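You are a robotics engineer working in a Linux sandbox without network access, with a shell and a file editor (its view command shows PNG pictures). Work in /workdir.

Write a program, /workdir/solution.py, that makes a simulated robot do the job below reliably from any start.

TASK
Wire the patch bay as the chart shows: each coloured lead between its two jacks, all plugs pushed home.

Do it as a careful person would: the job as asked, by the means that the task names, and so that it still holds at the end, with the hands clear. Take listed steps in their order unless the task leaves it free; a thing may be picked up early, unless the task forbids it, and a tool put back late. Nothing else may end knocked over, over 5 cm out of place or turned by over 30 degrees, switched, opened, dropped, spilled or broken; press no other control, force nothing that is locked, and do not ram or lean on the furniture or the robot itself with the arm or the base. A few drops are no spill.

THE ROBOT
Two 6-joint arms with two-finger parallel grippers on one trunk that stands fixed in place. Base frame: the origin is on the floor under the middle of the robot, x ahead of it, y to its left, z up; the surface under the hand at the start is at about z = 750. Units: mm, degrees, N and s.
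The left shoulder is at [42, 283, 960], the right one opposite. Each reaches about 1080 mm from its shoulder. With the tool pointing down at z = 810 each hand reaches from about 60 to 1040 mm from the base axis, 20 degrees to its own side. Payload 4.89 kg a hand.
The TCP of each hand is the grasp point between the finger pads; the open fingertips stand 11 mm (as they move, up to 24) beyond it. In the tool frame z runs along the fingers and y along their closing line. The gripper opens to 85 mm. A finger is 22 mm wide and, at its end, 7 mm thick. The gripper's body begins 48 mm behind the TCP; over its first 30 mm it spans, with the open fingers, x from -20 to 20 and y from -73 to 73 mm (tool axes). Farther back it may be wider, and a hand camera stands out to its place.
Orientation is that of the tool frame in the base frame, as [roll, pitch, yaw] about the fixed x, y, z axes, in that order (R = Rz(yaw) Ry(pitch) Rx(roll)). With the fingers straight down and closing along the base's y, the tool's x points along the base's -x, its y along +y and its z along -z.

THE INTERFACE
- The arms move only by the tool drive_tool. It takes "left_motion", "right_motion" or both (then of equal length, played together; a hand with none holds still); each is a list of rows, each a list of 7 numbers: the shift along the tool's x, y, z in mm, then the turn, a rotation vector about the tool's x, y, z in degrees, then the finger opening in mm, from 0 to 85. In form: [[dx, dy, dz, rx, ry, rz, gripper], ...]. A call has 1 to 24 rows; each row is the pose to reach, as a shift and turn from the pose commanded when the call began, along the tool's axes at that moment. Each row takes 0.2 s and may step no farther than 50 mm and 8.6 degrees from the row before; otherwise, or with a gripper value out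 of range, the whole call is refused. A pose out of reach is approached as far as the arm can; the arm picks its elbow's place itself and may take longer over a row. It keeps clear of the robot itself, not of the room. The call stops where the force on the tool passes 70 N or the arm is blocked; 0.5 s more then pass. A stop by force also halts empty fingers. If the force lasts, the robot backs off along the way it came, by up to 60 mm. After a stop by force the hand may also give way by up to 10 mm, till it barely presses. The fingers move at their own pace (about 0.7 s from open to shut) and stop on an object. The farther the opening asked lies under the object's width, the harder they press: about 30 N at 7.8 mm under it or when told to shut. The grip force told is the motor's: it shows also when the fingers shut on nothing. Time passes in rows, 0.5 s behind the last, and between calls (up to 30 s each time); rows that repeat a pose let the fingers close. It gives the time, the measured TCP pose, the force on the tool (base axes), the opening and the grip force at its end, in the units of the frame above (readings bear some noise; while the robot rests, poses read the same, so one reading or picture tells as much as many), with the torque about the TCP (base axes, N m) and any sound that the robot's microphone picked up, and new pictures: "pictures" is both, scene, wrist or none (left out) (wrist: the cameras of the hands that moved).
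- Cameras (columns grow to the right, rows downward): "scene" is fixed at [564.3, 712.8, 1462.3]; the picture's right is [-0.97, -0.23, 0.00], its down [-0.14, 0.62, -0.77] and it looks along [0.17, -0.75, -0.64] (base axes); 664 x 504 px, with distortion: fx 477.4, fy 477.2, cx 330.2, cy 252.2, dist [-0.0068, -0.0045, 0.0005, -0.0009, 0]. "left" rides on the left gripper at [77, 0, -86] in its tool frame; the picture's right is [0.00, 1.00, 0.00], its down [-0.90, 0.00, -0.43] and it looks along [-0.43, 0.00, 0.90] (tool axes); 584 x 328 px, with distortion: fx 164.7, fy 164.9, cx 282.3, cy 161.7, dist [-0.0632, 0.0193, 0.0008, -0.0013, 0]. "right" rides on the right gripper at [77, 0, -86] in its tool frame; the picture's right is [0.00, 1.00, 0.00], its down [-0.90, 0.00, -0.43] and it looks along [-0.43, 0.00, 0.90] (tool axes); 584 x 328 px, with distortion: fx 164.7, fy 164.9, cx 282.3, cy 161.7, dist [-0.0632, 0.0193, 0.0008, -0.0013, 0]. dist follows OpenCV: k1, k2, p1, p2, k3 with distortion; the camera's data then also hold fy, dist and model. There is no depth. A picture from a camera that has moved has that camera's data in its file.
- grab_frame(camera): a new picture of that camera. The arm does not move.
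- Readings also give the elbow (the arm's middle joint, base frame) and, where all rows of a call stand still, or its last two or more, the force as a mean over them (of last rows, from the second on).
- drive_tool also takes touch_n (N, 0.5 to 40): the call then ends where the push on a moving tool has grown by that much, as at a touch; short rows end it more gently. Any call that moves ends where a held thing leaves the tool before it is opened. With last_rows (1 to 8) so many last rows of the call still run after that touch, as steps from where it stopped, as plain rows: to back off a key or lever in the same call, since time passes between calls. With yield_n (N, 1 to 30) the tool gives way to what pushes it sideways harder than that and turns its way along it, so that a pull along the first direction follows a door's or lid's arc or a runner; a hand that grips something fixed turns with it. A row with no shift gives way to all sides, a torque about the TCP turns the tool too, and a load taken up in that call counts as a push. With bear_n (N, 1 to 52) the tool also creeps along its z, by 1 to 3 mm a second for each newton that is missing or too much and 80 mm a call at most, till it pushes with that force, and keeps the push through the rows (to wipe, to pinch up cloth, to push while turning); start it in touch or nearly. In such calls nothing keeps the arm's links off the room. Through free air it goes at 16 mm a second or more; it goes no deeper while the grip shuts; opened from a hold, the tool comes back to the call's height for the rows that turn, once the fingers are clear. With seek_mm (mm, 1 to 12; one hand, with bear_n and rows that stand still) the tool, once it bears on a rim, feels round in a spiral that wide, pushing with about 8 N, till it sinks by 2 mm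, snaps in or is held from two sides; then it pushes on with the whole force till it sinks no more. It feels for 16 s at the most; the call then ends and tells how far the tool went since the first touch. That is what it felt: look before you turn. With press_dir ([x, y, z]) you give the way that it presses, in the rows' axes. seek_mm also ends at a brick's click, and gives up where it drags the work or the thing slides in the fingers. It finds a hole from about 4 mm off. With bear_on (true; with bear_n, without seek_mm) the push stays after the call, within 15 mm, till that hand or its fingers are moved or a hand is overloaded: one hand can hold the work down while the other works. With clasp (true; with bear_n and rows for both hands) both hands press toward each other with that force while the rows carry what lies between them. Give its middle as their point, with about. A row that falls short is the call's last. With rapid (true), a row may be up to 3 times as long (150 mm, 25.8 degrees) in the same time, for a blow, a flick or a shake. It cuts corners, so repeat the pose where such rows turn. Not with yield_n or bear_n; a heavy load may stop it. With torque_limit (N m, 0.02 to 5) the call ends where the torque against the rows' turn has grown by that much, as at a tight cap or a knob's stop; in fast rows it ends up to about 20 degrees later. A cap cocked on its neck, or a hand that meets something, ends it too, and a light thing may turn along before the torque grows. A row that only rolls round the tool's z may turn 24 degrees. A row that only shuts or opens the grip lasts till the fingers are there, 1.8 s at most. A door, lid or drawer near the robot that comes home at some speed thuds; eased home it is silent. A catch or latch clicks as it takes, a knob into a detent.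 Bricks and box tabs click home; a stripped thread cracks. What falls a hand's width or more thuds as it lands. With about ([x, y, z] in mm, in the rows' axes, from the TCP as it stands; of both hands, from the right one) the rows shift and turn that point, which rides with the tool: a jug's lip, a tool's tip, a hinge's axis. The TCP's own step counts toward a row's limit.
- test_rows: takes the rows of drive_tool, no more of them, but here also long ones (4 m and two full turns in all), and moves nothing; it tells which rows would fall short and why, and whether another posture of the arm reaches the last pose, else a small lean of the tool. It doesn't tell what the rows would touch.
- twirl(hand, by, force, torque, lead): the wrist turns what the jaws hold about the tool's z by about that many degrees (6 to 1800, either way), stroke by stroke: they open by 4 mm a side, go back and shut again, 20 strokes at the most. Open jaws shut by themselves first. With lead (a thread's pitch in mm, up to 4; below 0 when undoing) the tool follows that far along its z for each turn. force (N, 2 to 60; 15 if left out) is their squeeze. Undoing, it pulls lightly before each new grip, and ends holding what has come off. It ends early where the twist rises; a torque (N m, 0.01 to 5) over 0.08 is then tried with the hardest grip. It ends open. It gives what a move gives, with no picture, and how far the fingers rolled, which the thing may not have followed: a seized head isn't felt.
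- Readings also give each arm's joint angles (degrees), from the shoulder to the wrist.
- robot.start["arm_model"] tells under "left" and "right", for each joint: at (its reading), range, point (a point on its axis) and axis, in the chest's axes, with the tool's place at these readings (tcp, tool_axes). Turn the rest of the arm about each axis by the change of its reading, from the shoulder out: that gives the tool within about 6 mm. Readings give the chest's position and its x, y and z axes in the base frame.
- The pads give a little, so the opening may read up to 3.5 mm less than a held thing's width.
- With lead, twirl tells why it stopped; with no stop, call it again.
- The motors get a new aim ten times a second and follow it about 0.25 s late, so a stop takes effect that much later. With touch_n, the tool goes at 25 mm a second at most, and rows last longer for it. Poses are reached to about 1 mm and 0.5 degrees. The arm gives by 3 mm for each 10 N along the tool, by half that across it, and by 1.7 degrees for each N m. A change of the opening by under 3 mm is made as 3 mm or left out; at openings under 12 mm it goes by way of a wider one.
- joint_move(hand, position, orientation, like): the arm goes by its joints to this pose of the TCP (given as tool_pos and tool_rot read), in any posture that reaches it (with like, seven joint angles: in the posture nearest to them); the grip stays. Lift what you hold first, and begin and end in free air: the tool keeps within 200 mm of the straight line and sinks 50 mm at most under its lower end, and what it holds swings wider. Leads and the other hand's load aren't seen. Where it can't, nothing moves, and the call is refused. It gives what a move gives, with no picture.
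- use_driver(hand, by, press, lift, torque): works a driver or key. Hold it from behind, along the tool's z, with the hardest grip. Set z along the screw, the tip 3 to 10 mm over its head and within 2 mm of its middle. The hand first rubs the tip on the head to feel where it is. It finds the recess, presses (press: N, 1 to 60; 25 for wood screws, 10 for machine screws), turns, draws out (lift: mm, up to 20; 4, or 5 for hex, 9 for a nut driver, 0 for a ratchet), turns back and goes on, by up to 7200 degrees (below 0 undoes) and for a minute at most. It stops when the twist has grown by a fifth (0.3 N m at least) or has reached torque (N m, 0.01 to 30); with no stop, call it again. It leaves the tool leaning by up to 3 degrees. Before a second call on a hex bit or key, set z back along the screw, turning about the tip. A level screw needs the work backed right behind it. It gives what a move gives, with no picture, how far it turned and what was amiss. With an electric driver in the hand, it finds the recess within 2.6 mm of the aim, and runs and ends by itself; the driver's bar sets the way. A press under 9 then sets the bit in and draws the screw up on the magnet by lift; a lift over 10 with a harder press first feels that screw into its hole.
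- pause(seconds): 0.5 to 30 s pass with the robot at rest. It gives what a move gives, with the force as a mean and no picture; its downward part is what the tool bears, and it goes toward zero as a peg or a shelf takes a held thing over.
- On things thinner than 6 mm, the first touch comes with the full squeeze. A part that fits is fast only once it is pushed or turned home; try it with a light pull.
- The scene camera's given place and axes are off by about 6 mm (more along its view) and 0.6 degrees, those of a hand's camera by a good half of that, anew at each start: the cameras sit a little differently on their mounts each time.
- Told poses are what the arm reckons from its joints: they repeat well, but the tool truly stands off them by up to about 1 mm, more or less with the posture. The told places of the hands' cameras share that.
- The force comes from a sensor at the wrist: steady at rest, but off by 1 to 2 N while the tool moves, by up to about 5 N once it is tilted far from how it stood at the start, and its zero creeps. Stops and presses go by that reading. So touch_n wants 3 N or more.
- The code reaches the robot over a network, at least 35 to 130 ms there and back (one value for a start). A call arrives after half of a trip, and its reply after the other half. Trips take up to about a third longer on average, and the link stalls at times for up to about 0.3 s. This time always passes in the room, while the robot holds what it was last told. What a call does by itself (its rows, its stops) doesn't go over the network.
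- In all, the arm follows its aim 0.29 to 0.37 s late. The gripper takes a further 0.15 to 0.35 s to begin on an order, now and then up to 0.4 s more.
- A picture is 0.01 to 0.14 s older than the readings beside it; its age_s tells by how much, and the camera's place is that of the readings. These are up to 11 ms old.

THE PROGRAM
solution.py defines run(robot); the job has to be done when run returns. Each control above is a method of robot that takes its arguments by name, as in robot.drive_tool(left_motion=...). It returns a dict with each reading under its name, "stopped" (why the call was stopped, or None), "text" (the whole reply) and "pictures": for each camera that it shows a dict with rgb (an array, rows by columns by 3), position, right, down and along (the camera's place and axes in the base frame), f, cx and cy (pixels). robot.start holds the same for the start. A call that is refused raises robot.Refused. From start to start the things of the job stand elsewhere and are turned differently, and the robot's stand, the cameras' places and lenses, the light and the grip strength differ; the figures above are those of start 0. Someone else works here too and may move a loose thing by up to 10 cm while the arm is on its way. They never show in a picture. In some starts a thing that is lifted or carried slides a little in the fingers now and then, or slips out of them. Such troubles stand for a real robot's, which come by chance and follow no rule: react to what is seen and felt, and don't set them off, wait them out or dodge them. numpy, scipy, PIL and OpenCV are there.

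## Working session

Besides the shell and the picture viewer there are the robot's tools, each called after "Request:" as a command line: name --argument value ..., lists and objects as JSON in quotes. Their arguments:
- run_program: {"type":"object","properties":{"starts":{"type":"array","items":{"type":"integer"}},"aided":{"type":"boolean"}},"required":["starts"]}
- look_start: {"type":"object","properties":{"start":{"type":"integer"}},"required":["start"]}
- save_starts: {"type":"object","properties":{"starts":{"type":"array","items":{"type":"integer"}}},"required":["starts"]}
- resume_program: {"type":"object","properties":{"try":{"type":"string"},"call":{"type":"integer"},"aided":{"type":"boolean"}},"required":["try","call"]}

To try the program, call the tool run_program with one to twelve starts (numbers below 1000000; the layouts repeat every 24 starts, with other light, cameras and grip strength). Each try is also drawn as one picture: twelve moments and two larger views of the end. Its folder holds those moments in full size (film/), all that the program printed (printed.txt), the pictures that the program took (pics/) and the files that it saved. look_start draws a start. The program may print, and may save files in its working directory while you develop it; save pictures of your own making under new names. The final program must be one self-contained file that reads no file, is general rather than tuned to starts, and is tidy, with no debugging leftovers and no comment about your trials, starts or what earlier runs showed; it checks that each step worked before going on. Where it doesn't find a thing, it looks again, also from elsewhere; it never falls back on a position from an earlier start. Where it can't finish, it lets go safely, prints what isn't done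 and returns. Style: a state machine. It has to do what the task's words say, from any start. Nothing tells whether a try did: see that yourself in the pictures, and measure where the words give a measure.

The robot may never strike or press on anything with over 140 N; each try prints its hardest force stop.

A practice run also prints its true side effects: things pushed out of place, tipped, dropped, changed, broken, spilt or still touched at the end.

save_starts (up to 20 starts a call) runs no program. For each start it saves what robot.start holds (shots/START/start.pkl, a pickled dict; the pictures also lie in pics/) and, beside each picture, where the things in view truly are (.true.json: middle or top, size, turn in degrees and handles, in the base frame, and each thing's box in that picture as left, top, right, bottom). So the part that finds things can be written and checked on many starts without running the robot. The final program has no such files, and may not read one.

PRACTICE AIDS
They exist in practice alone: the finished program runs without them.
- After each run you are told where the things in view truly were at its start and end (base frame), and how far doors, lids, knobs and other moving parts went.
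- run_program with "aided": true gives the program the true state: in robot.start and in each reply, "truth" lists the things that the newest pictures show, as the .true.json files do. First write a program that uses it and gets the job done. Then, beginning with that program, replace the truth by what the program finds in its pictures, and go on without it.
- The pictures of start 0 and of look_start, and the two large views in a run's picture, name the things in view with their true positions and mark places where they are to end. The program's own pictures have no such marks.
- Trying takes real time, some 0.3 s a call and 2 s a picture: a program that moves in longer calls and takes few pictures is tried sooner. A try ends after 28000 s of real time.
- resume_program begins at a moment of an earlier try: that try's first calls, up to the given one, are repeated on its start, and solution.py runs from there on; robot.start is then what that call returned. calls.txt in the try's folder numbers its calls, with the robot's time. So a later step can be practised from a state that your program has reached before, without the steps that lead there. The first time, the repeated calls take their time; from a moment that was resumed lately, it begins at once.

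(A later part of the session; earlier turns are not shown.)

```bash
cd /workdir && cat parts/e_leads.py
```

```text
# ------------------------------------------------------------ plugs and leads

LYING_Z = TABLE_Z + BARREL_R
HANG_GAP, HANG_DROP = 45.0, 56.0
ALONG_CORD = np.linspace(0, np.pi, 27)


def beads(points, radii):
    """Balls that stand for a thin thing: rows of x, y, z and radius."""
    points = np.reshape(points, (-1, 3))
    return np.c_[points, np.broadcast_to(radii, len(points))]


NO_BEADS = beads(np.zeros((0, 3)), 0.0)


class Plug:
    """The middle of a plug's barrel and the direction of its tip."""

    def __init__(self, centre, axis, score=1.0):
        self.centre, self.axis, self.score = np.array(centre, float), unit(axis), float(score)

    def at(self, along):
        return self.centre + np.multiply.outer(along, self.axis)

    def beads(self):
        return beads(self.at([-25, -19, -11, -4, 4, 11, 22, 32, 42]), [4.5, 5, 7, 7, 7, 7, 3.2, 3.2, 3.2])

    def distance(self, points):
        return segment_distance(points, self.at(-BARREL_HALF - CONE), self.at(TIP))


def seated_plug(bay, jack):
    return Plug(bay.jack(jack) + UP * BARREL_HALF, -UP)


def arch(first, second):
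    """Evenly spaced points where the cord between two standing plugs should run."""
    t = np.linspace(0, 1, len(ALONG_CORD))[:, None]
    a, b = first.at(-BARREL_HALF - CONE), second.at(-BARREL_HALF - CONE)
    curves = [(1 - t) ** 3 * a + 3 * t * (1 - t) ** 2 * (a - k * first.axis) + 3 * t * t * (1 - t) * (b - k * second.axis)
              + t ** 3 * b for k in range(40, 200, 8)]
    curve = min(curves, key=lambda c: abs(np.linalg.norm(np.diff(c, axis=0), axis=1).sum() - CORD_LENGTH))
    run = np.r_[0.0, np.cumsum(np.linalg.norm(np.diff(curve, axis=0), axis=1))]
    return np.stack([np.interp(t[:, 0] * run[-1], run, curve[:, k]) for k in range(3)], -1)


class Sag:
    """How a standing cord departs from its arch, and the doubt that is left about it."""
    MODES = np.stack([np.sin(ALONG_CORD) * np.sin(k * ALONG_CORD) / k for k in (1, 2, 3)], -1)

    def __init__(self, bends=np.zeros((3, 3)), doubt=10.0):
        self.bends, self.doubt = bends, doubt

    def beads(self, curve):
        return beads(curve + self.MODES @ self.bends, CORD_R + self.doubt * np.sin(ALONG_CORD) ** 2)

    def refit(self, views, colour, curve):
        """The sag that the views show, or this one if they show too little of the cord."""
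        layers, chance, bends = [], np.random.default_rng(0), self.bends
        for view in views:
            own, known = np.moveaxis(view.layer(colour), -1, 0)
            own = own * (known if colour == "white" else view.clear)
            pixels = cv2.distanceTransform((own < 0.35).astype(np.uint8), cv2.DIST_L2, 3)
            scale = np.linalg.norm(curve.mean(0) - view.pose()[0]) / view.focal[0]
            layers.append(np.dstack([np.minimum(pixels * scale, 25.0), np.maximum(known, own)]).astype(np.float32))

        def misfit(points):
            gap, known = np.moveaxis([view.sample(points, layer) for view, layer in zip(views, layers)], -1, 0)
            return (gap * known + 4.0 * (1 - known)).mean((0, -1)), known.sum(0)

        for size in np.geomspace(25.0, 1.5, 12):
            tries = bends + chance.normal(size=(200, 3, 3)) * size
            curves = curve + self.MODES @ tries
            stretch = np.linalg.norm(np.diff(curves, axis=1), axis=2).sum(1) - CORD_LENGTH
            cost = misfit(curves)[0] + (stretch / 25.0) ** 2 + ((tries - self.bends) ** 2).sum((1, 2)) / 70.0 ** 2
            bends = tries[np.argsort(cost)[:16]].mean(0)
        gap, known = misfit(curve + self.MODES @ bends)
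        return Sag(bends, 3.0 + 7.0 * ramp(gap, 2.0, 5.0)) if np.mean(known > 1.5) > 0.7 and gap < 6.0 else self


# A plug's outline: along its axis, across it, which end face bulges there, the outward normal, and a weight.
OUTLINE = np.array([(along, side * BARREL_R, 0, 0, side, 1.0) for along in (-13, -6.5, 0, 6.5, 13) for side in (-1, 1)]
                   + [(along, side * 4.5, 0, 0, side, 0.8) for along in (-21, -27) for side in (-1, 1)]
                   + [(BARREL_HALF, side * across, 1, 1, 0, 1.0) for across in (4.2, 5.2) for side in (-1, 1)]
                   + [(-BARREL_HALF, side * 6.3, -1, -1, 0, 0.5) for side in (-1, 1)])


def contrast_fit(view, edge, step, body):
    """The fit of a white plug before things that may be white too: it must be even along its barrel and change at its outline."""
    count, weight = len(OUTLINE), OUTLINE[:, -1] / OUTLINE[:, -1].sum()
    inside, outside, body = np.split(view.sample(np.concatenate([edge - step, edge + step, body], 1), view.shades), [count, 2 * count], axis=1)
    seen = view.sample(edge, view.clear) * weight
    change = (inside - outside)[..., :3]
    change = np.linalg.norm(change, axis=-1) * np.where(change[..., 0] > 0, 1.0, 0.6)
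    lines = np.stack([inside[:, 0:10:2, 0], inside[:, 1:10:2, 0]], 1)
    uneven = np.minimum(np.abs(np.diff(lines, axis=-1)).mean((1, 2)) + np.abs(np.diff(body[..., 0], axis=-1)).mean(1), 1.0)
    fit = dot(seen, (0.3 + 0.7 * inside[..., 3]) * np.tanh(1.4 * change))
    return fit - seen.sum(1) * (0.06 + 0.4 * uneven + 0.4 * (1 - body[..., 3]).mean(1)), seen.sum(1)


def outline_fit(view, colour, centres, axes, reach, low):
    """How well plugs at these poses explain one view (0 to 1), and how much of their outline it shows."""
    eye = view.pose()[0]
    ray = unit(centres - eye)
    across = unit(np.cross(axes, ray))
    onward = np.cross(ray, across)
    along, side, face, normal_onward, normal_across, weight = OUTLINE.T
    bulge = np.abs(dot(axes, ray))[:, None] * face * np.sqrt(BARREL_R ** 2 - side ** 2)
    edge = (centres[:, None] + axes[:, None] * along[:, None] + across[:, None] * side[:, None]
            + onward[:, None] * bulge[..., None])
    pixel = np.linalg.norm(centres - eye, axis=1) / view.focal[0]
    step = ((onward[:, None] * normal_onward[:, None] + across[:, None] * normal_across[:, None])
            * np.maximum(reach, 1.7 * pixel)[:, None, None])
    ends = centres[:, None] + axes[:, None] * np.array([[-33.0], [-10.0], [0.0], [10.0], [36.0], [54.0]])
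    if colour == "white" and not low:
        return contrast_fit(view, edge, step, ends[:, 1:4])
    values = view.sample(np.concatenate([edge - step, edge + step, ends], 1), view.layer(colour, low))
    (inside, outside, ends), n = np.split(values, [len(side), 2 * len(side)], axis=1), weight.sum()
    seen = inside[..., 1] * (0.4 + 0.6 * outside[..., 1]) * weight
    cord, body, past = ends[:, 0, 0] * ends[:, 0, 1], ends[:, 1:4], ends[:, 4:, 0] * ends[:, 4:, 1]
    hollow = ((1 - body[..., 0]) * body[..., 1]).mean(1)
    fit = (dot(seen, inside[..., 0] - outside.prod(-1)) / n + 0.08 * cord - 0.3 * hollow
           - 0.08 * past @ ([0.0, 2.0] if colour == "white" else [1.0, 1.0]))
    return fit, seen.sum(1) / n


def plug_scores(views, colour, centres, axes, reach=0.0, low=False):
    fits, seen = np.mean([outline_fit(view, colour, centres, axes, reach, low) for view in views], axis=0)
    return fits / (0.4 + 0.6 * seen)


def refine_plug(views, colour, plug, lying=False, spread=3.0, rounds=11, bay=None):
    """Moves the plug to where it fits the views best; a lying plug stays flat on the table, and no tip sinks into a given bay."""
    chance = np.random.default_rng(0)
    free = np.array([1.0, 1.0, 0.0 if lying else 1.0])
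    centre, axis = plug.centre, unit(plug.axis * free)
    if lying:
        centre = flat(centre) + UP * LYING_Z
    for k in range(rounds):
        size = spread * (0.12 / spread) ** (k / (rounds - 1))
        centres = centre + chance.normal(size=(120, 3)) * size * free
        axes = unit(axis + chance.normal(size=(120, 3)) * size / 14 * free)
        sunk = bay.sunk(centres + TIP * axes) if bay else 0.0
        best = np.argsort(plug_scores(views, colour, centres, axes, size, lying) - 0.03 * sunk)[-12:]
        centre, axis = centres[best].mean(0), unit(axes[best].mean(0))
    return Plug(centre, axis, plug_scores(views, colour, centre[None], axis[None], low=lying)[0])


def stoutness(view, colour, spots, low):
    """How far the colour round each spot is as thick as a barrel, and whether the view shows the spot."""
    layer = view.layer(colour, low)
    inner = cv2.distanceTransform((layer[..., 0] > 0.4).astype(np.uint8), cv2.DIST_L2, 3)
    depth, known = np.moveaxis(view.sample(spots, np.dstack([inner, layer[..., 1]])), -1, 0)
    radius = depth * np.linalg.norm(spots - view.pose()[0], axis=-1) / view.focal[0]
    return ramp(radius, 1.5, 7.0) * known, known


def spread_out(points, merit, spacing, count):
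    """Indices of the best points that keep their spacing from one another."""
    left, chosen = np.argsort(-merit), []
    spacing = np.broadcast_to(spacing, len(points))
    while len(left) and len(chosen) < count:
        chosen.append(left[0])
        left = left[np.linalg.norm(points[left] - points[left[0]], axis=1) > spacing[left[0]]]
    return np.array(chosen, int)


def sphere(count):
    height = np.linspace(-1, 1, count)
    return heading(np.arange(count) * 137.508) * np.sqrt(1 - height ** 2)[:, None] + UP * height[:, None]


def find_plugs(views, colour, spots, lying):
    """The plugs of a colour whose barrels lie near some of the spots, the clearest first."""
    stout, known = np.sum([stoutness(view, colour, spots, lying) for view in views], axis=0)
    merit = stout / (0.7 * known + 0.3 * len(views))
    spots, merit = spots[merit > 0.3], merit[merit > 0.3]
    ways = heading(np.arange(0.0, 360.0, 8.0)) if lying else sphere(260)
    axes, shifts = np.repeat(ways, 3, axis=0), np.tile([-7.0, 0.0, 7.0], len(ways))[:, None]
    guesses = []
    for spot in spots[spread_out(spots, merit, 7.0, 14)]:
        scores = plug_scores(views, colour, spot + axes * shifts, axes, 3.5, lying)
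        best = np.argmax(scores)
        guesses.append(Plug(spot + axes[best] * shifts[best], axes[best], scores[best]))
    plugs = []
    for guess in sorted(guesses, key=lambda g: -g.score)[:7]:
        if guess.score > 0.2 and all(np.linalg.norm(guess.centre - plug.centre) > 8 or dot(guess.axis, plug.axis) < 0.8
                                     for plug in plugs):
            plugs.append(refine_plug(views, colour, guess, lying))
    found = []
    for plug in sorted(plugs, key=lambda p: -p.score):
        if plug.score > 0.35 and all(other.distance(plug.centre) > 10 for other in found):
            found.append(plug)
    return found


def settle_plug(views, colour, plug, spread=2.0):
    """Refines a plug on the table, which lies flat unless the views clearly show it raised."""
    lying = refine_plug(views, colour, plug, True, spread)
    if len(views) < 2:
        return lying
    raised = refine_plug(views, colour, plug, False, spread)
    flat_score = plug_scores(views, colour, lying.centre[None], lying.axis[None])[0]
    lifted = raised.centre[2] > LYING_Z + 3.0 and raised.score > flat_score + 0.05
    return raised if lifted else lying


def hanging_plug(view, colour, held):
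    """The second plug of a lead that hangs from an upright one, or None if it does not show."""
    way, gap, drop, tilt = (grid.reshape(-1, 1) for grid in np.mgrid[0:360:4.0, -15:16:3.0, -18:100:6.0, -0.2:0.3:0.2])
    gap = gap + 22.0 * ramp(drop, 10.0, 50.0)
    centres = held.centre + heading(way[:, 0]) * (HANG_GAP + gap) - UP * (HANG_DROP + drop)
    axes = unit(-UP - tilt * heading(way[:, 0]))
    scores = plug_scores([view], colour, centres, axes, 3.0)
    best = np.argmax(scores - 0.03 * np.hypot(gap[:, 0] / 10.0, drop[:, 0] / 25.0))
    note("   hanging", (centres[best] - held.centre).round(), tilt[best].round(1), round(scores[best], 2), against(Plug(centres[best], axes[best]), view, colour))  #D
    return Plug(centres[best], axes[best], scores[best]) if scores[best] > 0.5 else None


def stands(plug, bay):
    """Whether a plug stands on its tip on the panel, or in a jack's mouth."""
    return angle_between(plug.axis, -UP) < 50.0 and bay.box().distance(plug.at(TIP)) < 10.0


def absence(views, colour, plug, slack):
    """How clearly the views show that a plug is not within the slack of its place, from 0 to 1."""
    shifts = slack * np.mgrid[-1:1.1:0.25, -1:1.1:0.25, -0.5:0.6:0.5].reshape(3, -1).T
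    barrels = plug.at(np.array([-12.0, -4.0, 4.0, 12.0])) + shifts[:, None]
    own, known = np.moveaxis([view.sample(barrels, view.layer(colour)) for view in views], -1, 0)
    return ((1 - own) * known).mean((0, 2)).min()


def standing_plugs(views, colour, bay, anchor):
    """Plugs that stand on their tips on the panel near a seated one, and lean more or less toward it."""
    ways = sphere(300)[240:]
    spots = plane_grid(flat(anchor.centre), bay.axes, (100.0, 100.0), 4.0).reshape(-1, 3)
    spots = spots[np.linalg.norm(flat(spots - anchor.centre), axis=1) > 16.0]
    spots, axes = np.repeat(spots, len(ways), axis=0), np.tile(-ways, (len(spots), 1))
    centres = spots + UP * (PANEL_Z - 1.0 - TIP * axes[:, 2:])
    likely = (bay.box().distance(centres + TIP * axes) < 2.0) & (dot(flat(axes), unit(flat(spots - anchor.centre))) > -0.15)
    centres, axes = centres[likely], axes[likely]
    likely = np.mean([view.sample(centres, view.layer(colour)) @ [1.0, -1.0] for view in views], axis=0) > -0.45
    centres, axes = centres[likely], axes[likely]
    if len(centres) == 0:
        return []
    scores = plug_scores(views, colour, centres, axes, 3.0)
    guesses = spread_out(np.c_[centres, 25.0 * axes], scores, 9.0, 5)
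    plugs = [refine_plug(views, colour, Plug(centres[k], axes[k]), bay=bay) for k in guesses if scores[k] > 0.15]
    return [plug for plug in plugs if stands(plug, bay) and plug.score > 0.35]


def loose_plugs(views, colour, bay, anchor):
    """Plugs near a seated one, those that stand on the panel first; others count only if they show very clearly."""
    plugs = standing_plugs(views, colour, bay, anchor)
    if max((plug.score for plug in plugs), default=0.0) < 0.65:
        spots = anchor.centre + np.mgrid[-150:151:4.5, -150:151:4.5, -62:60:4.5].reshape(3, -1).T
        spots = spots[(anchor.distance(spots) > 12.0) & (bay.box().distance(spots) > 4.0)]
        plugs += [plug for plug in find_plugs(views, colour, spots, False) if plug.score > 0.55 and bay.sunk(plug.at(TIP)) < 6.0]
    plugs = sorted((plug for plug in plugs if anchor.distance(plug.centre) > 11.0), key=lambda plug: -plug.score - 0.08 * stands(plug, bay))
    note("   second", [((p.centre - anchor.centre) @ bay.axes).round().tolist() + [round(p.score, 2), (p.axis @ bay.axes)[:2].round(2).tolist()] for p in plugs[:3]])  #D
    return plugs


def trace_lead(views, colour, table, floor, step):
    """Beads along the lead that shows over a grid just above the table (NaN where none can lie)."""
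    heights, usable = np.arange(TABLE_Z + CORD_R, TABLE_Z + 42.0, 1.5), np.isfinite(floor[..., 0])
    middle, found = floor[usable].mean(0), NO_BEADS
    for view in sorted(views, key=lambda v: angle_between(v.pose()[0] - middle, UP)):
        eye, fit = view.pose()[0], np.zeros(usable.shape)
        fit[usable] = view.sample(floor[usable], view.layer(colour, True)).prod(-1)
        filled = ndimage.binary_opening(fit > 0.3, np.ones((2, 2))) if step < 3 else fit > 0.3
        radius = (ndimage.distance_transform_edt(filled) - 0.5) * step
        if radius.max() > 24.0:
            filled &= ndimage.distance_transform_edt(radius <= 24.0) * step > 45.0
        merit = radius + 6.0 * ndimage.gaussian_filter(fit, 2.5 / step)
        ridge = filled & (merit > ndimage.maximum_filter(merit, 3) - 1.2)
        if not ridge.any():
            continue
        chosen = spread_out(floor[ridge], merit[ridge], np.maximum(radius[ridge] + 1.5, 6.5), 200)
        spots, radii = floor[ridge][chosen], np.clip(radius[ridge][chosen] - 1.0, CORD_R, BARREL_R)
        rays = eye + (spots - eye)[:, None] * ((heights - eye[2]) / (middle[2] - eye[2]))[:, None]
        agreement, known = np.zeros((2,) + rays.shape[:2])
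        for other in views:
            if other is not view:
                layer = other.layer(colour, True)
                own, shown = np.moveaxis(other.sample(rays, cv2.GaussianBlur(layer, (0, 0), 0.8)), -1, 0)
                agreement, known = agreement + own * shown, known + shown
        agreement = (agreement + 0.25 * 0.3) / (known + 0.25)
        neighbours = np.exp(-0.5 * (np.linalg.norm(spots[:, None] - spots, axis=-1) / 9.0) ** 2)
        smooth = neighbours @ agreement / neighbours.sum(1, keepdims=True) - 0.003 * np.abs(heights - LYING_Z)
        best = np.arange(len(spots)), np.argmax(smooth, axis=1)
        new = beads(rays[best], radii)
        explained = segment_distance(found[:, None, :3], rays[:, 0], rays[:, -1]) < found[:, 3:] + 4.0
        found = np.concatenate([found, new[(agreement[best] > 0.2) & ~explained.any(0)]])
    inner = table.margin(found[:, :3]) > 14.0
    if not inner.any():
        return NO_BEADS
    found = found[cKDTree(found[inner, :3]).query(found[:, :3])[0] < 25.0]
    gaps = np.linalg.norm(found[:, None, :3] - found[:, :3], axis=-1)
    labels = csgraph.connected_components(gaps < 20.0)[1]
    sizes = np.bincount(labels, found[:, 3] / CORD_R * (table.margin(found[:, :3]) > 14.0))
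    near = gaps[labels == np.argmax(sizes)].min(0) < 55.0
    return found[np.isin(labels, labels[near]) & (sizes[labels] > 6.5)]


def lying_plugs(views, colour, trace):
    """The plugs of a traced lead, as far as they can be made out."""
    stout = flat(trace[trace[:, 3] > 3.5, :3]) + UP * LYING_Z
    if len(stout) == 0:
        return []
    spots = (stout[:, None] + plane_grid(np.zeros(3), np.eye(3), (3, 3), 3.0).reshape(-1, 3)).reshape(-1, 3)
    plugs = [settle_plug(views, colour, plug) for plug in find_plugs(views, colour, spots, True)[:2]]
    return [plug for plug in plugs if plug.score > 0.5]


class Lead:
    """A lead on the table: beads along its cord, and its plugs as far as they were made out."""

    def __init__(self, cord, plugs=()):
        self.plugs = list(plugs)
        for plug in self.plugs:
            cord = cord[plug.distance(cord[:, :3]) > BARREL_R + 4]
        self.cord = cord
        self.beads = np.concatenate([cord] + [plug.beads() for plug in self.plugs])
        self.middle = self.beads[:, :3].mean(0)

    def rest(self, plug):
        """The way from one plug to the rest of the lead."""
        others = [other.centre for other in self.plugs if other is not plug]
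        return (others[0] if others else self.middle) - plug.centre
```

```bash
cd /workdir && cat parts/g_space.py parts/i_seat.py
```

```text
# ------------------------------------------------------------ room to move in

BLOCKED = 1000.0


def penalty(gap, berth, limit=0.0):
    """Nothing for a gap that exceeds the limit by the berth, BLOCKED and more for one under the limit."""
    return 6.0 * ramp(gap, limit + berth, limit) ** 2 + (gap < limit) * (BLOCKED + 10.0 * (limit - gap))


class Clutter:
    """Beads that the hand must not touch, beads of cords that give way, and zones to stay out of."""

    def __init__(self, rigid, soft, zones=None):
        self.rigid, self.soft = np.concatenate([NO_BEADS, *rigid]), np.concatenate([NO_BEADS, *soft])
        self.strict, self.zones = zones is not None, zones or []
        self.tree = cKDTree(np.concatenate([self.rigid[:, :3], self.soft[:, :3], [[0.0, 0.0, -1e4]]]))

    def plus(self, rigid=(), soft=()):
        return Clutter([self.rigid, *rigid], [self.soft, *soft])

    def distance(self, points, most):
        return np.minimum(self.tree.query(points, distance_upper_bound=most)[0], most)


@dataclasses.dataclass(frozen=True)
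class Outlook:
    """Where a camera may stand, how far apart its views should be and how high in the picture the thing should show.

    The camera may be asked to keep to one side of the thing, and out of line with its twin."""
    distances: tuple
    elevations: tuple
    apart: float = 65.0
    raised: float = 18.0
    side: np.ndarray = None
    twin: np.ndarray = None


class Space:
    """Everything that the arms must keep clear of, and what it costs to come near it."""

    def __init__(self, arms, table):
        self.arms, self.table = arms, table
        self.bay = self.chart = None
        self.lying = {}
        self.seated = {}
        self.loose = {}
        self.sags = {}
        self.chance = np.random.default_rng(0)

    def jacks_of(self, colour):
        return [jack for jack, holder in self.seated.items() if holder == colour]

    def ends(self, colour):
        """The two plugs of a lead that has one or both of them home."""
        plugs = [seated_plug(self.bay, jack) for jack in self.jacks_of(colour)]
        return plugs if len(plugs) == 2 else [plugs[0], self.loose[colour]]

    def cord(self, colour):
        return self.sags.get(colour, Sag()).beads(arch(*self.ends(colour)))

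    def wired(self, colour, jack):
        """This space as it would be with a lead's loose plug home."""
        space = copy.copy(self)
        space.seated, space.sags = {**self.seated, jack: colour}, {**self.sags, colour: Sag()}
        return space

    def spans(self):
        """The two ends on the panel of each lead that is wired."""
        ends = ([self.bay.jack(jack) for jack in self.jacks_of(colour)] for colour in dict.fromkeys(self.seated.values()))
        return [pair for pair in ends if len(pair) == 2]

    def fixtures(self):
        """The bay and the chart; until they are found, a block over the middle of the table stands in for them."""
        if self.bay is None or self.chart is None:
            table = self.table
            return [table.block((table.front + 120, table.back), (table.right + 200, table.left - 200), (0.0, 280.0))]
        return [self.bay.box(), self.chart.box(12.0)]

    def clutter(self, without=None, strict=False):
        """The leads. Strictly, a zone round each standing one is closed, since the hand could hook its cord."""
        rigid = [lead.beads for colour, lead in self.lying.items() if colour != without]
        soft, zones = [], []
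        for colour in sorted(set(self.seated.values()) - {without}):
            plugs, cord = self.ends(colour), self.cord(colour)
            rigid += [own[own[:, 2] > PANEL_Z] if k < len(self.jacks_of(colour)) else own
                      for k, own in enumerate(plug.beads() for plug in plugs)]
            soft += [cord, beads(np.linspace(cord[:11:2, :3], cord[:-12:-2, :3], 5)[1:-1], 0.0)]
            feet = flat([plug.at(TIP) for plug in plugs] + list(cord[5::4, :3]))
            axes = frame(UP, feet[1] - feet[0] + 1e-3)
            low, high, doubt = (feet @ axes).min(0), (feet @ axes).max(0), 24.0 if plugs[1].score else 55.0
            zones.append(Box(axes @ (low + high) / 2 + UP * (PANEL_Z + ARCH_HEIGHT / 2), axes, (high - low) / 2 + [doubt, doubt, ARCH_HEIGHT / 2]))
        return Clutter(rigid, soft, zones if strict else None)

    def cost(self, arm, p, R, opening, clutter, berth=6.0, load=None):
        """The cost of each tool pose; `load` gives the balls that a carried lead fills at such poses."""
        shape = np.broadcast_shapes(p.shape[:-1], R.shape[:-2])
        p, R = np.broadcast_to(p, shape + (3,)).reshape(-1, 3), np.broadcast_to(R, shape + (3, 3)).reshape(-1, 3, 3)
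        _, room, joints = arm.kinematics.solve(p, R)
        cost = 2.0 * ramp(room, 15.0, 0.0) ** 2 + (room < 0) * (BLOCKED - 10.0 * room)
        boxes = self.table.surroundings()[1:] + self.fixtures() + clutter.zones
        reachable = np.flatnonzero(room >= 0)
        for k in range(0, len(reachable), 500):
            part = reachable[k:k + 500]
            cost[part] += (self._arm_cost(arm, p[part], R[part], joints[part], clutter, boxes)
                           + self._hand_cost(p[part], R[part], hand_shape(opening), clutter, boxes, berth))
            if load is not None:
                cost[part] += self._load_cost(*load(p[part], R[part]), clutter, boxes)
        return cost.reshape(shape)

    def _arm_cost(self, arm, p, R, joints, clutter, boxes):
        balls, radii = link_balls(arm_links(arm.kinematics.base, joints, p, R))
        gap = (np.min([box.distance(balls) for box in boxes] + [balls[..., 2] - TABLE_Z], axis=0) - radii).min(1)
        hand = np.stack([p - 20 * R[..., 2], p - 90 * R[..., 2], p + R @ (CAMERA_AT - [10, 0, 10])], 1)
        own = segment_distance(hand, joints[:, None, 0], joints[:, None, 1]).min(1) - 100.0
        other = next(a for a in self.arms if a is not arm)
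        apart = other.waiting.query(np.concatenate([balls[:, 5:], hand], 1), distance_upper_bound=190.0)[0].min(1) - 125.0
        leads = (clutter.distance(balls[:, -13:], 90.0) - radii[-13:]).min(1)
        return penalty(np.min([gap, own, apart], axis=0), 22.0, 6.0) + 2 * ramp(leads, 30.0, 0.0) + 10 * ramp(leads, 5.0, -20.0)

    def _hand_cost(self, p, R, shape, clutter, boxes, berth):
        corners = p[:, None] + shape.corners @ R.transpose(0, 2, 1)
        cost = penalty(corners[..., 2].min(1) - TABLE_Z, max(berth - 6.0, 0.01))
        middle = p - 55 * R[..., 2]
        gap = np.full(len(p), FAR)
        for box in boxes:
            near = box.distance(middle) < 135 + berth
            gap[near] = np.minimum(gap[near], box.distance(corners[near]).min(1, initial=FAR))

        def gaps(things):
            inside = np.all((things[:, :3] > middle.min(0) - 170) & (things[:, :3] < middle.max(0) + 170), axis=1)
            local = (things[inside, :3] - p[:, None]).astype(np.float32) @ R.astype(np.float32)
            return shape.distance(local) - things[inside, 3], things[inside, 3], local

        rims = beads(np.concatenate([box.rim(10.0) for box in self.fixtures()] + [box.rim(20.0) for box in clutter.zones]), 0.0)
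        cost += penalty(np.minimum(gap, gaps(rims)[0].min(1, initial=FAR)), berth, 0.5)
        cost += penalty(gaps(clutter.rigid)[0].min(1, initial=FAR), 2.0 + berth, -1.0)
        soft, radii, local = gaps(clutter.soft)
        cost += 8.0 * np.sum(shape.between_fingers(local) & (radii > 0), axis=1)
        return cost + (np.maximum(berth - soft, 0.0) / (2.0 + 1.5 * radii + berth)).sum(1)

    def _load_cost(self, balls, radii, clutter, boxes):
        dragging = ramp((balls[..., 2] - radii).min(1), TABLE_Z + 10.0, TABLE_Z - 30.0) * (3.0 if clutter.strict else 0.3)
        balls = np.maximum(balls, [-np.inf, -np.inf, TABLE_Z])
        gap = (np.min([box.distance(balls) for box in boxes], axis=0) - radii).min(1)
        leads = (clutter.distance(balls, 90.0) - radii).min(1)
        return (np.minimum(penalty(gap, 25.0, -8.0), np.inf if clutter.strict else 4.0) + 2.0 * ramp(leads, 12.0, -15.0)
                + dragging + 1.5 * ramp(self.table.margin(balls).min(1), 70.0, -30.0) ** 2)

    def viewpoint(self, arm, points, outlook, taken=()):
        """A pose from which the hand camera shows the points, unlike the views taken: (cost, place, axes)."""
        clutter = self.clutter(strict=True)
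        points = points[spread_out(points, np.linalg.norm(points - points.mean(0), axis=1), np.ptp(points, axis=0).max() / 4, 12)]
        target = points.mean(0)
        around = np.array([heading(azimuth) * np.cos(np.radians(elevation)) + UP * np.sin(np.radians(elevation))
                           for azimuth in np.arange(0.0, 360.0, 20.0) for elevation in outlook.elevations])
        eyes = target + np.concatenate([around * distance for distance in outlook.distances])
        sight = unit(target - eyes)
        R = frame(sight, UP)[:, None] @ spin(UP * np.arange(0.0, 360.0, 45.0)[:, None]) @ spin([0.0, CAMERA_TILT - outlook.raised, 0.0])
        p = eyes[:, None] - R @ CAMERA_AT

        local = ((points - p[..., None, :]) @ R - CAMERA_AT) @ CAMERA_AXES
        x, y = np.abs(local[..., 0] / local[..., 2]), local[..., 1] / local[..., 2]
        framed = (x < 1.3) & (y > -0.88) & (y < np.minimum(0.8, 0.55 * np.maximum(x - 0.2, 0.0)))
        ways = unit(eyes[:, None] - points)
        before = points[:, None] + ways[:, :, None] * np.arange(16.0, 130.0, 6.0)[:, None]
        behind = points[:, None] - ways[:, :, None] * np.arange(0.0, 240.0, 15.0)[:, None]
        hidden = 0.7 * ramp(clutter.distance(before, 20.0).min(-1), 14.0, 6.0)
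        if self.bay is not None and self.chart is not None:
            on_chart = (self.chart.box(5.0).distance(behind) < 0) & (behind[..., 2] > TABLE_Z)
            hidden = np.max([hidden, on_chart.any(-1), *((box.distance(before) < 0).any(-1) for box in self.fixtures())], axis=0)
        cost = 10.0 * (1 - framed * (1 - hidden[:, None])).mean(-1) + 4.0 * np.log(np.linalg.norm(eyes - target, axis=1) / 100)[:, None]
        cost += np.abs(arm.kinematics.solve(p, R)[0] - arm.q).max(-1) / 90
        if outlook.side is not None:
            cost += 6.0 * ramp(angle_between(-flat(sight), outlook.side), 45.0, 100.0)[:, None]
        if outlook.twin is not None:
            cost += 3.0 * ramp(np.linalg.norm(np.cross(sight, outlook.twin - target), axis=1), 36.0, 18.0)[:, None]
        for view in taken:
            place, axes = view.pose()
            apart = angle_between(sight, target - place)
            cost += 7.0 * ramp(np.minimum(apart, 180 - apart), outlook.apart, 5.0)[:, None] ** 2
            cost += ramp(angle_between(R[..., 1], axes[:, 0]), 90.0, 0.0)
        cost += self.cost(arm, p, R, OPEN, clutter, 18.0)
        best = np.unravel_index(np.argmin(cost), cost.shape)
        return cost[best], p[best], R[best]

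    def rest_pose(self, arm):
        """Drawn back with the fingers down, as far from the middle of the table as the room allows."""
        middle = self.table.point(self.table.front + 200, (self.table.left + self.table.right) / 2)
        ahead = heading(bearing(middle - arm.kinematics.base) + np.arange(-75.0, 76.0, 5.0))
        p = flat(arm.kinematics.base) + 400 * ahead + UP * 1130.0
        R = frame(-UP, -ahead)
        cost = self.cost(arm, p, R, WIDE, self.clutter(strict=True), 30.0) - np.linalg.norm(p - middle, axis=1) / 100
        cost += 5.0 * ramp(np.abs(bearing(ahead)), 35.0, 55.0)
        return p[np.argmin(cost)], R[np.argmin(cost)]

    def mark(self, view, looker=None):
        """Notes which pixels of a view show an arm, the chart or the bay."""
        directions = sphere(30)
        for arm in self.arms:
            if arm is not looker:
                for a, b, radius, _ in arm.links + [(arm.p, arm.p - 150 * arm.R[:, 2], 45.0, 0)]:
                    body = np.linspace(a, b, 5)[:, None] + radius * directions
                    view.clear *= 1 - view.cover(body.reshape(-1, 3))
        if self.chart is not None:
            view.on_chart = view.cover(self.chart.box(4.0).rim(10.0))
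        if self.bay is not None:
            top = self.bay.box().rim(10.0)
            view.on_bay = view.cover(np.concatenate([top, top - UP * BAY_HEIGHT]), 1)
        return view


class Route:
    """A way through free air. Only its first and last stretch, straight out and in, may pass close to standing leads.

    A hand with a load never rolls, since that would wind the lead round the fingers."""
    STEP, TURN_STEP, STEP_COST, STOP_COST = 18.0, 6.0, 0.06, 0.4

    def __init__(self, space, arm, p, R, load):
        self.space, self.arm, self.load, self.kinematics = space, arm, load, arm.kinematics
        self.lenient, self.strict = space.clutter(), space.clutter(strict=True)
        self.nodes, self.exits, self.priced = [arm.q, self.kinematics.solve(p, R)[0]], set(), {}
        self.path = [0, 1]
        if self.leg(0, 1).max() > 0.3:
            self.add_exits()
            for spread in (1.0, 1.6, 2.2, 1.3):
                self.add_stopovers(spread)
                self.path = self.search()
                if self.path:
                    break
            else:
                raise Setback("no free way was found")
        note("    route", arm.name, self.path, [(self.leg(i, j).sum().round(1), self.leg(i, j).max().round(1)) for i, j in itertools.pairwise(self.path)])  #D

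    def price(self, places, axes, clutter):
        return self.space.cost(self.arm, places, axes, self.arm.span, clutter, 16.0, self.load)

    def posed(self, q, i, j, share):
        """The poses at these joint readings; with a load, tilted so far from the tilt at one node to that at another."""
        places, axes = self.kinematics.pose(q)
        if self.load:
            first, last = self.kinematics.pose(np.array([self.nodes[i], self.nodes[j]]))[1][:, 2]
            axes = swing(turned(axes, first + (last - first) * share), UP) @ axes
        return places, axes

    def sweep(self, i, j, step, turn_step):
        a, b, share = self.nodes[i], self.nodes[j], np.linspace(0, 1, 61)
        places, axes = self.posed(np.linspace(a, b, 61), i, j, share[:, None])
        turns = np.degrees(np.linalg.norm(np.diff(axes, axis=0), axis=(1, 2)) / np.sqrt(2))
        run = np.r_[0.0, np.cumsum(np.maximum(np.linalg.norm(np.diff(places, axis=0), axis=1) / step, turns / turn_step))]
        share = np.interp(np.linspace(0, run[-1], int(run[-1]) + 2)[1:], run, share)[:, None]
        return self.posed(a + (b - a) * share, i, j, share)

    def leg(self, i, j):
        """The costs along a leg. An arm that stands too close to something may draw back from it."""
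        places, axes = self.sweep(i, j, self.STEP, self.TURN_STEP)
        cost = self.price(places, axes, self.lenient if (i, j) in self.exits else self.strict)
        if i == 0 and (i, j) in self.exits:
            excused = self.price(self.arm.p, self.arm.R, self.lenient)
            cost = np.where((cost >= BLOCKED) & (cost < excused + 15.0) & (np.arange(len(cost)) < 5), cost % BLOCKED / 20 + 6.0, cost)
        jumps = np.abs(np.diff(np.r_[[self.nodes[i]], self.kinematics.solve(places, axes)[0]], axis=0)).max(1)
        return cost + self.STEP_COST + BLOCKED * (jumps > 40.0)

    def add_free(self, places, axes, count):
        tries = self.kinematics.solve(places, axes)[0]
        detour = sum(np.abs(tries - end).max(1) for end in self.nodes[:2])
        merit = -self.price(places, axes, self.strict) - detour / 80
        free, first = merit > -BLOCKED, len(self.nodes)
        self.nodes += list(tries[free][spread_out(places[free], merit[free], 55.0, count)])
        return range(first, len(self.nodes))

    def add_exits(self):
        for end in (0, 1):
            place, axes = self.kinematics.pose(self.nodes[end])
            ways = [-flat(axes[:, 2]), self.space.table.axes[:, 1]]
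            shifted = np.array([place + UP * up + way * out for up in (0, 50, 110, 190, 260) for out in (0, 70, 150, 240)
                                for way in ways[:1 + (out > 0 and up > 0)]][1:])
            nodes = self.add_free(shifted, np.broadcast_to(axes, (len(shifted), 3, 3)), 9)
            self.exits |= {(node, 1) if end else (0, node) for node in nodes}

    def add_stopovers(self, spread):
        chance, (a, b) = self.space.chance, self.nodes[:2]
        share = np.clip(chance.uniform(-0.3, 1.3, (200, 1)), 0.0, 1.0)
        tries = a + (b - a) * share + spread * chance.uniform([-20, -45, -20, -25, -15, -30], [20, 0, 45, 25, 15, 30], (200, 6))
        self.add_free(*self.posed(tries, 0, 1, np.clip(share + chance.uniform(-0.5, 0.5, (200, 1)), 0.0, 1.0)), 14)

    def search(self):
        """The cheapest path, if there is one. Each leg is priced only once it lies on the path that looks best."""
        places, axes = self.kinematics.pose(np.array(self.nodes))
        own = self.price(places, axes, self.strict)
        turns = np.degrees(np.linalg.norm(axes[:, None] - axes, axis=(2, 3)) / np.sqrt(2))
        steps = np.maximum(np.linalg.norm(places[:, None] - places, axis=2) / self.STEP, turns / self.TURN_STEP)
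        weights = self.STOP_COST + 1.5 * self.STEP_COST * steps + 0.5 * own[:, None] + own + BLOCKED * (own[:, None] >= BLOCKED)
        fresh = sorted(self.exits)
        while True:
            self.priced.update({leg: self.STOP_COST + self.leg(*leg).sum() for leg in fresh if leg not in self.priced})
            for leg, weight in self.priced.items():
                weights[leg] = weight
            total, before = csgraph.dijkstra(weights, indices=0, return_predecessors=True)
            if total[1] >= BLOCKED:
                return None
            path = [1]
            while path[0] != 0:
                path.insert(0, int(before[path[0]]))
            fresh = [leg for leg in itertools.pairwise(path) if leg not in self.priced]
            if not fresh:
                return path

    def poses(self, pace):
        legs = [self.sweep(i, j, 40.0 * pace, 7.4 * pace) for i, j in itertools.pairwise(self.path)]
        return map(np.concatenate, zip(*legs))


# ------------------------------------------------------- pushing a plug home

class Seating:
    """Feels a held plug into a jack and pushes it until it snaps home."""
    FOUND, PAST_MOUTH, TOO_DEEP = 4.0, 13.0, SHAFT + 4.0
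    FEEL_N, ENTER_N, HOME_N = 6.0, 13.0, 38.0
    PECKS = [(0, 0), (1, 0), (1, 180), (1, 60), (1, 240), (1, 120), (1, 300), (2, 0), (2, 180),
             (1.73, 30), (1.73, 210), (1.73, 150), (1.73, 330), (1.73, 90), (1.73, 270)]

    def __init__(self, arm, hold, mouth, lean):
        self.arm, self.hold, self.mouth, self.lean = arm, hold, mouth, lean
        self.zero = arm.force

    @property
    def depth(self):
        return self.mouth[2] - self.hold.plug(self.arm).at(TIP)[2]

    @property
    def force(self):
        return self.arm.force - self.zero

    @property
    def home(self):
        return self.arm.heard("snap")

    def step(self, shift, turn=np.zeros(3)):
        """A small move; it turns the plug about the jack's mouth."""
        shift = shift + (spin(turn) - np.eye(3)) @ (self.arm.p - self.mouth + 3.0 * UP)
        stopped = self.arm.drive([self.arm.row(shift, turn)] * 2)
        note("      seat", ((self.hold.plug(self.arm).at(TIP) - self.mouth) @ frame(UP, heading(self.lean))).round(1), "F", (self.force @ frame(UP, heading(self.lean))).round(1), turn.round(1) if turn.any() else "")  #D
        if stopped and not self.home:
            raise Setback(stopped)

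    def press(self, push, steps=14):
        """Goes down, giving way sideways, until the plug stalls under the given push."""
        for _ in range(steps):
            if self.home or self.depth > self.TOO_DEEP:
                return
            before = self.depth
            self.step(0.15 * flat(self.force) - UP * np.clip(0.3 * (push - self.force[2]), -2.0, 3.0))
            if self.force[2] > 0.75 * push and self.depth - before < 0.35 and np.linalg.norm(flat(self.force)) < 2.5:
                return

    def relax(self):
        self.step(self.force * [0.15, 0.15, 0.25])

    def find_mouth(self):
        for ring, way in self.PECKS:
            p, R = self.hold.upright(self.mouth + 3.4 * ring * heading(self.lean + way) + 4.0 * UP, self.lean)
            self.arm.line(p, R, step=10.0)
            self.arm.settle(p, R)
            self.step(np.zeros(3))
            self.zero = self.arm.force
            self.arm.follow(*straight(p, R, p - 14.0 * UP, R, 2.0), touch_n=4.5)
            self.press(self.FEEL_N, 4)
            note("     peck", ring, way, round(self.depth, 1))  #D
            if self.depth > self.FOUND:
                return
            self.step(UP * (3.0 + self.depth + 0.3 * self.force[2]))
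        raise Setback("the plug does not find its jack")

    def straighten(self):
        """Tilts a plug that wedges in the mouth, one way after the other, for as long as that lets it in deeper."""
        ways = collections.deque(heading(self.lean + np.array([90.0, -90.0, 0.0, 180.0])))
        best, best_tilt, tilt, misses = self.depth, np.zeros(3), np.zeros(3), 0
        while best < self.PAST_MOUTH and not self.home:
            if misses == len(ways) or np.linalg.norm(best_tilt) > 14.0:
                raise Setback("the plug wedges in its jack")
            trial = best_tilt + ways[0] * np.clip(11.0 / max(best - 6.0, 1.0), 1.5, 3.5)
            self.step(UP * (self.depth - 4.5 + 0.3 * self.force[2]))
            self.step(np.zeros(3), trial - tilt)
            tilt = trial
            self.press(self.ENTER_N)
            if self.depth > best + 0.3:
                best, best_tilt, misses = self.depth, tilt, 0
            else:
                ways.rotate(-1)
                misses += 1

    def run(self):
        self.arm.sounds.clear()
        try:
            self.find_mouth()
            self.press(self.ENTER_N)
            self.straighten()
            self.press(self.HOME_N, 16)
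        finally:
            self.relax()
        if not self.home:
            raise Setback("the plug did not snap home")
```

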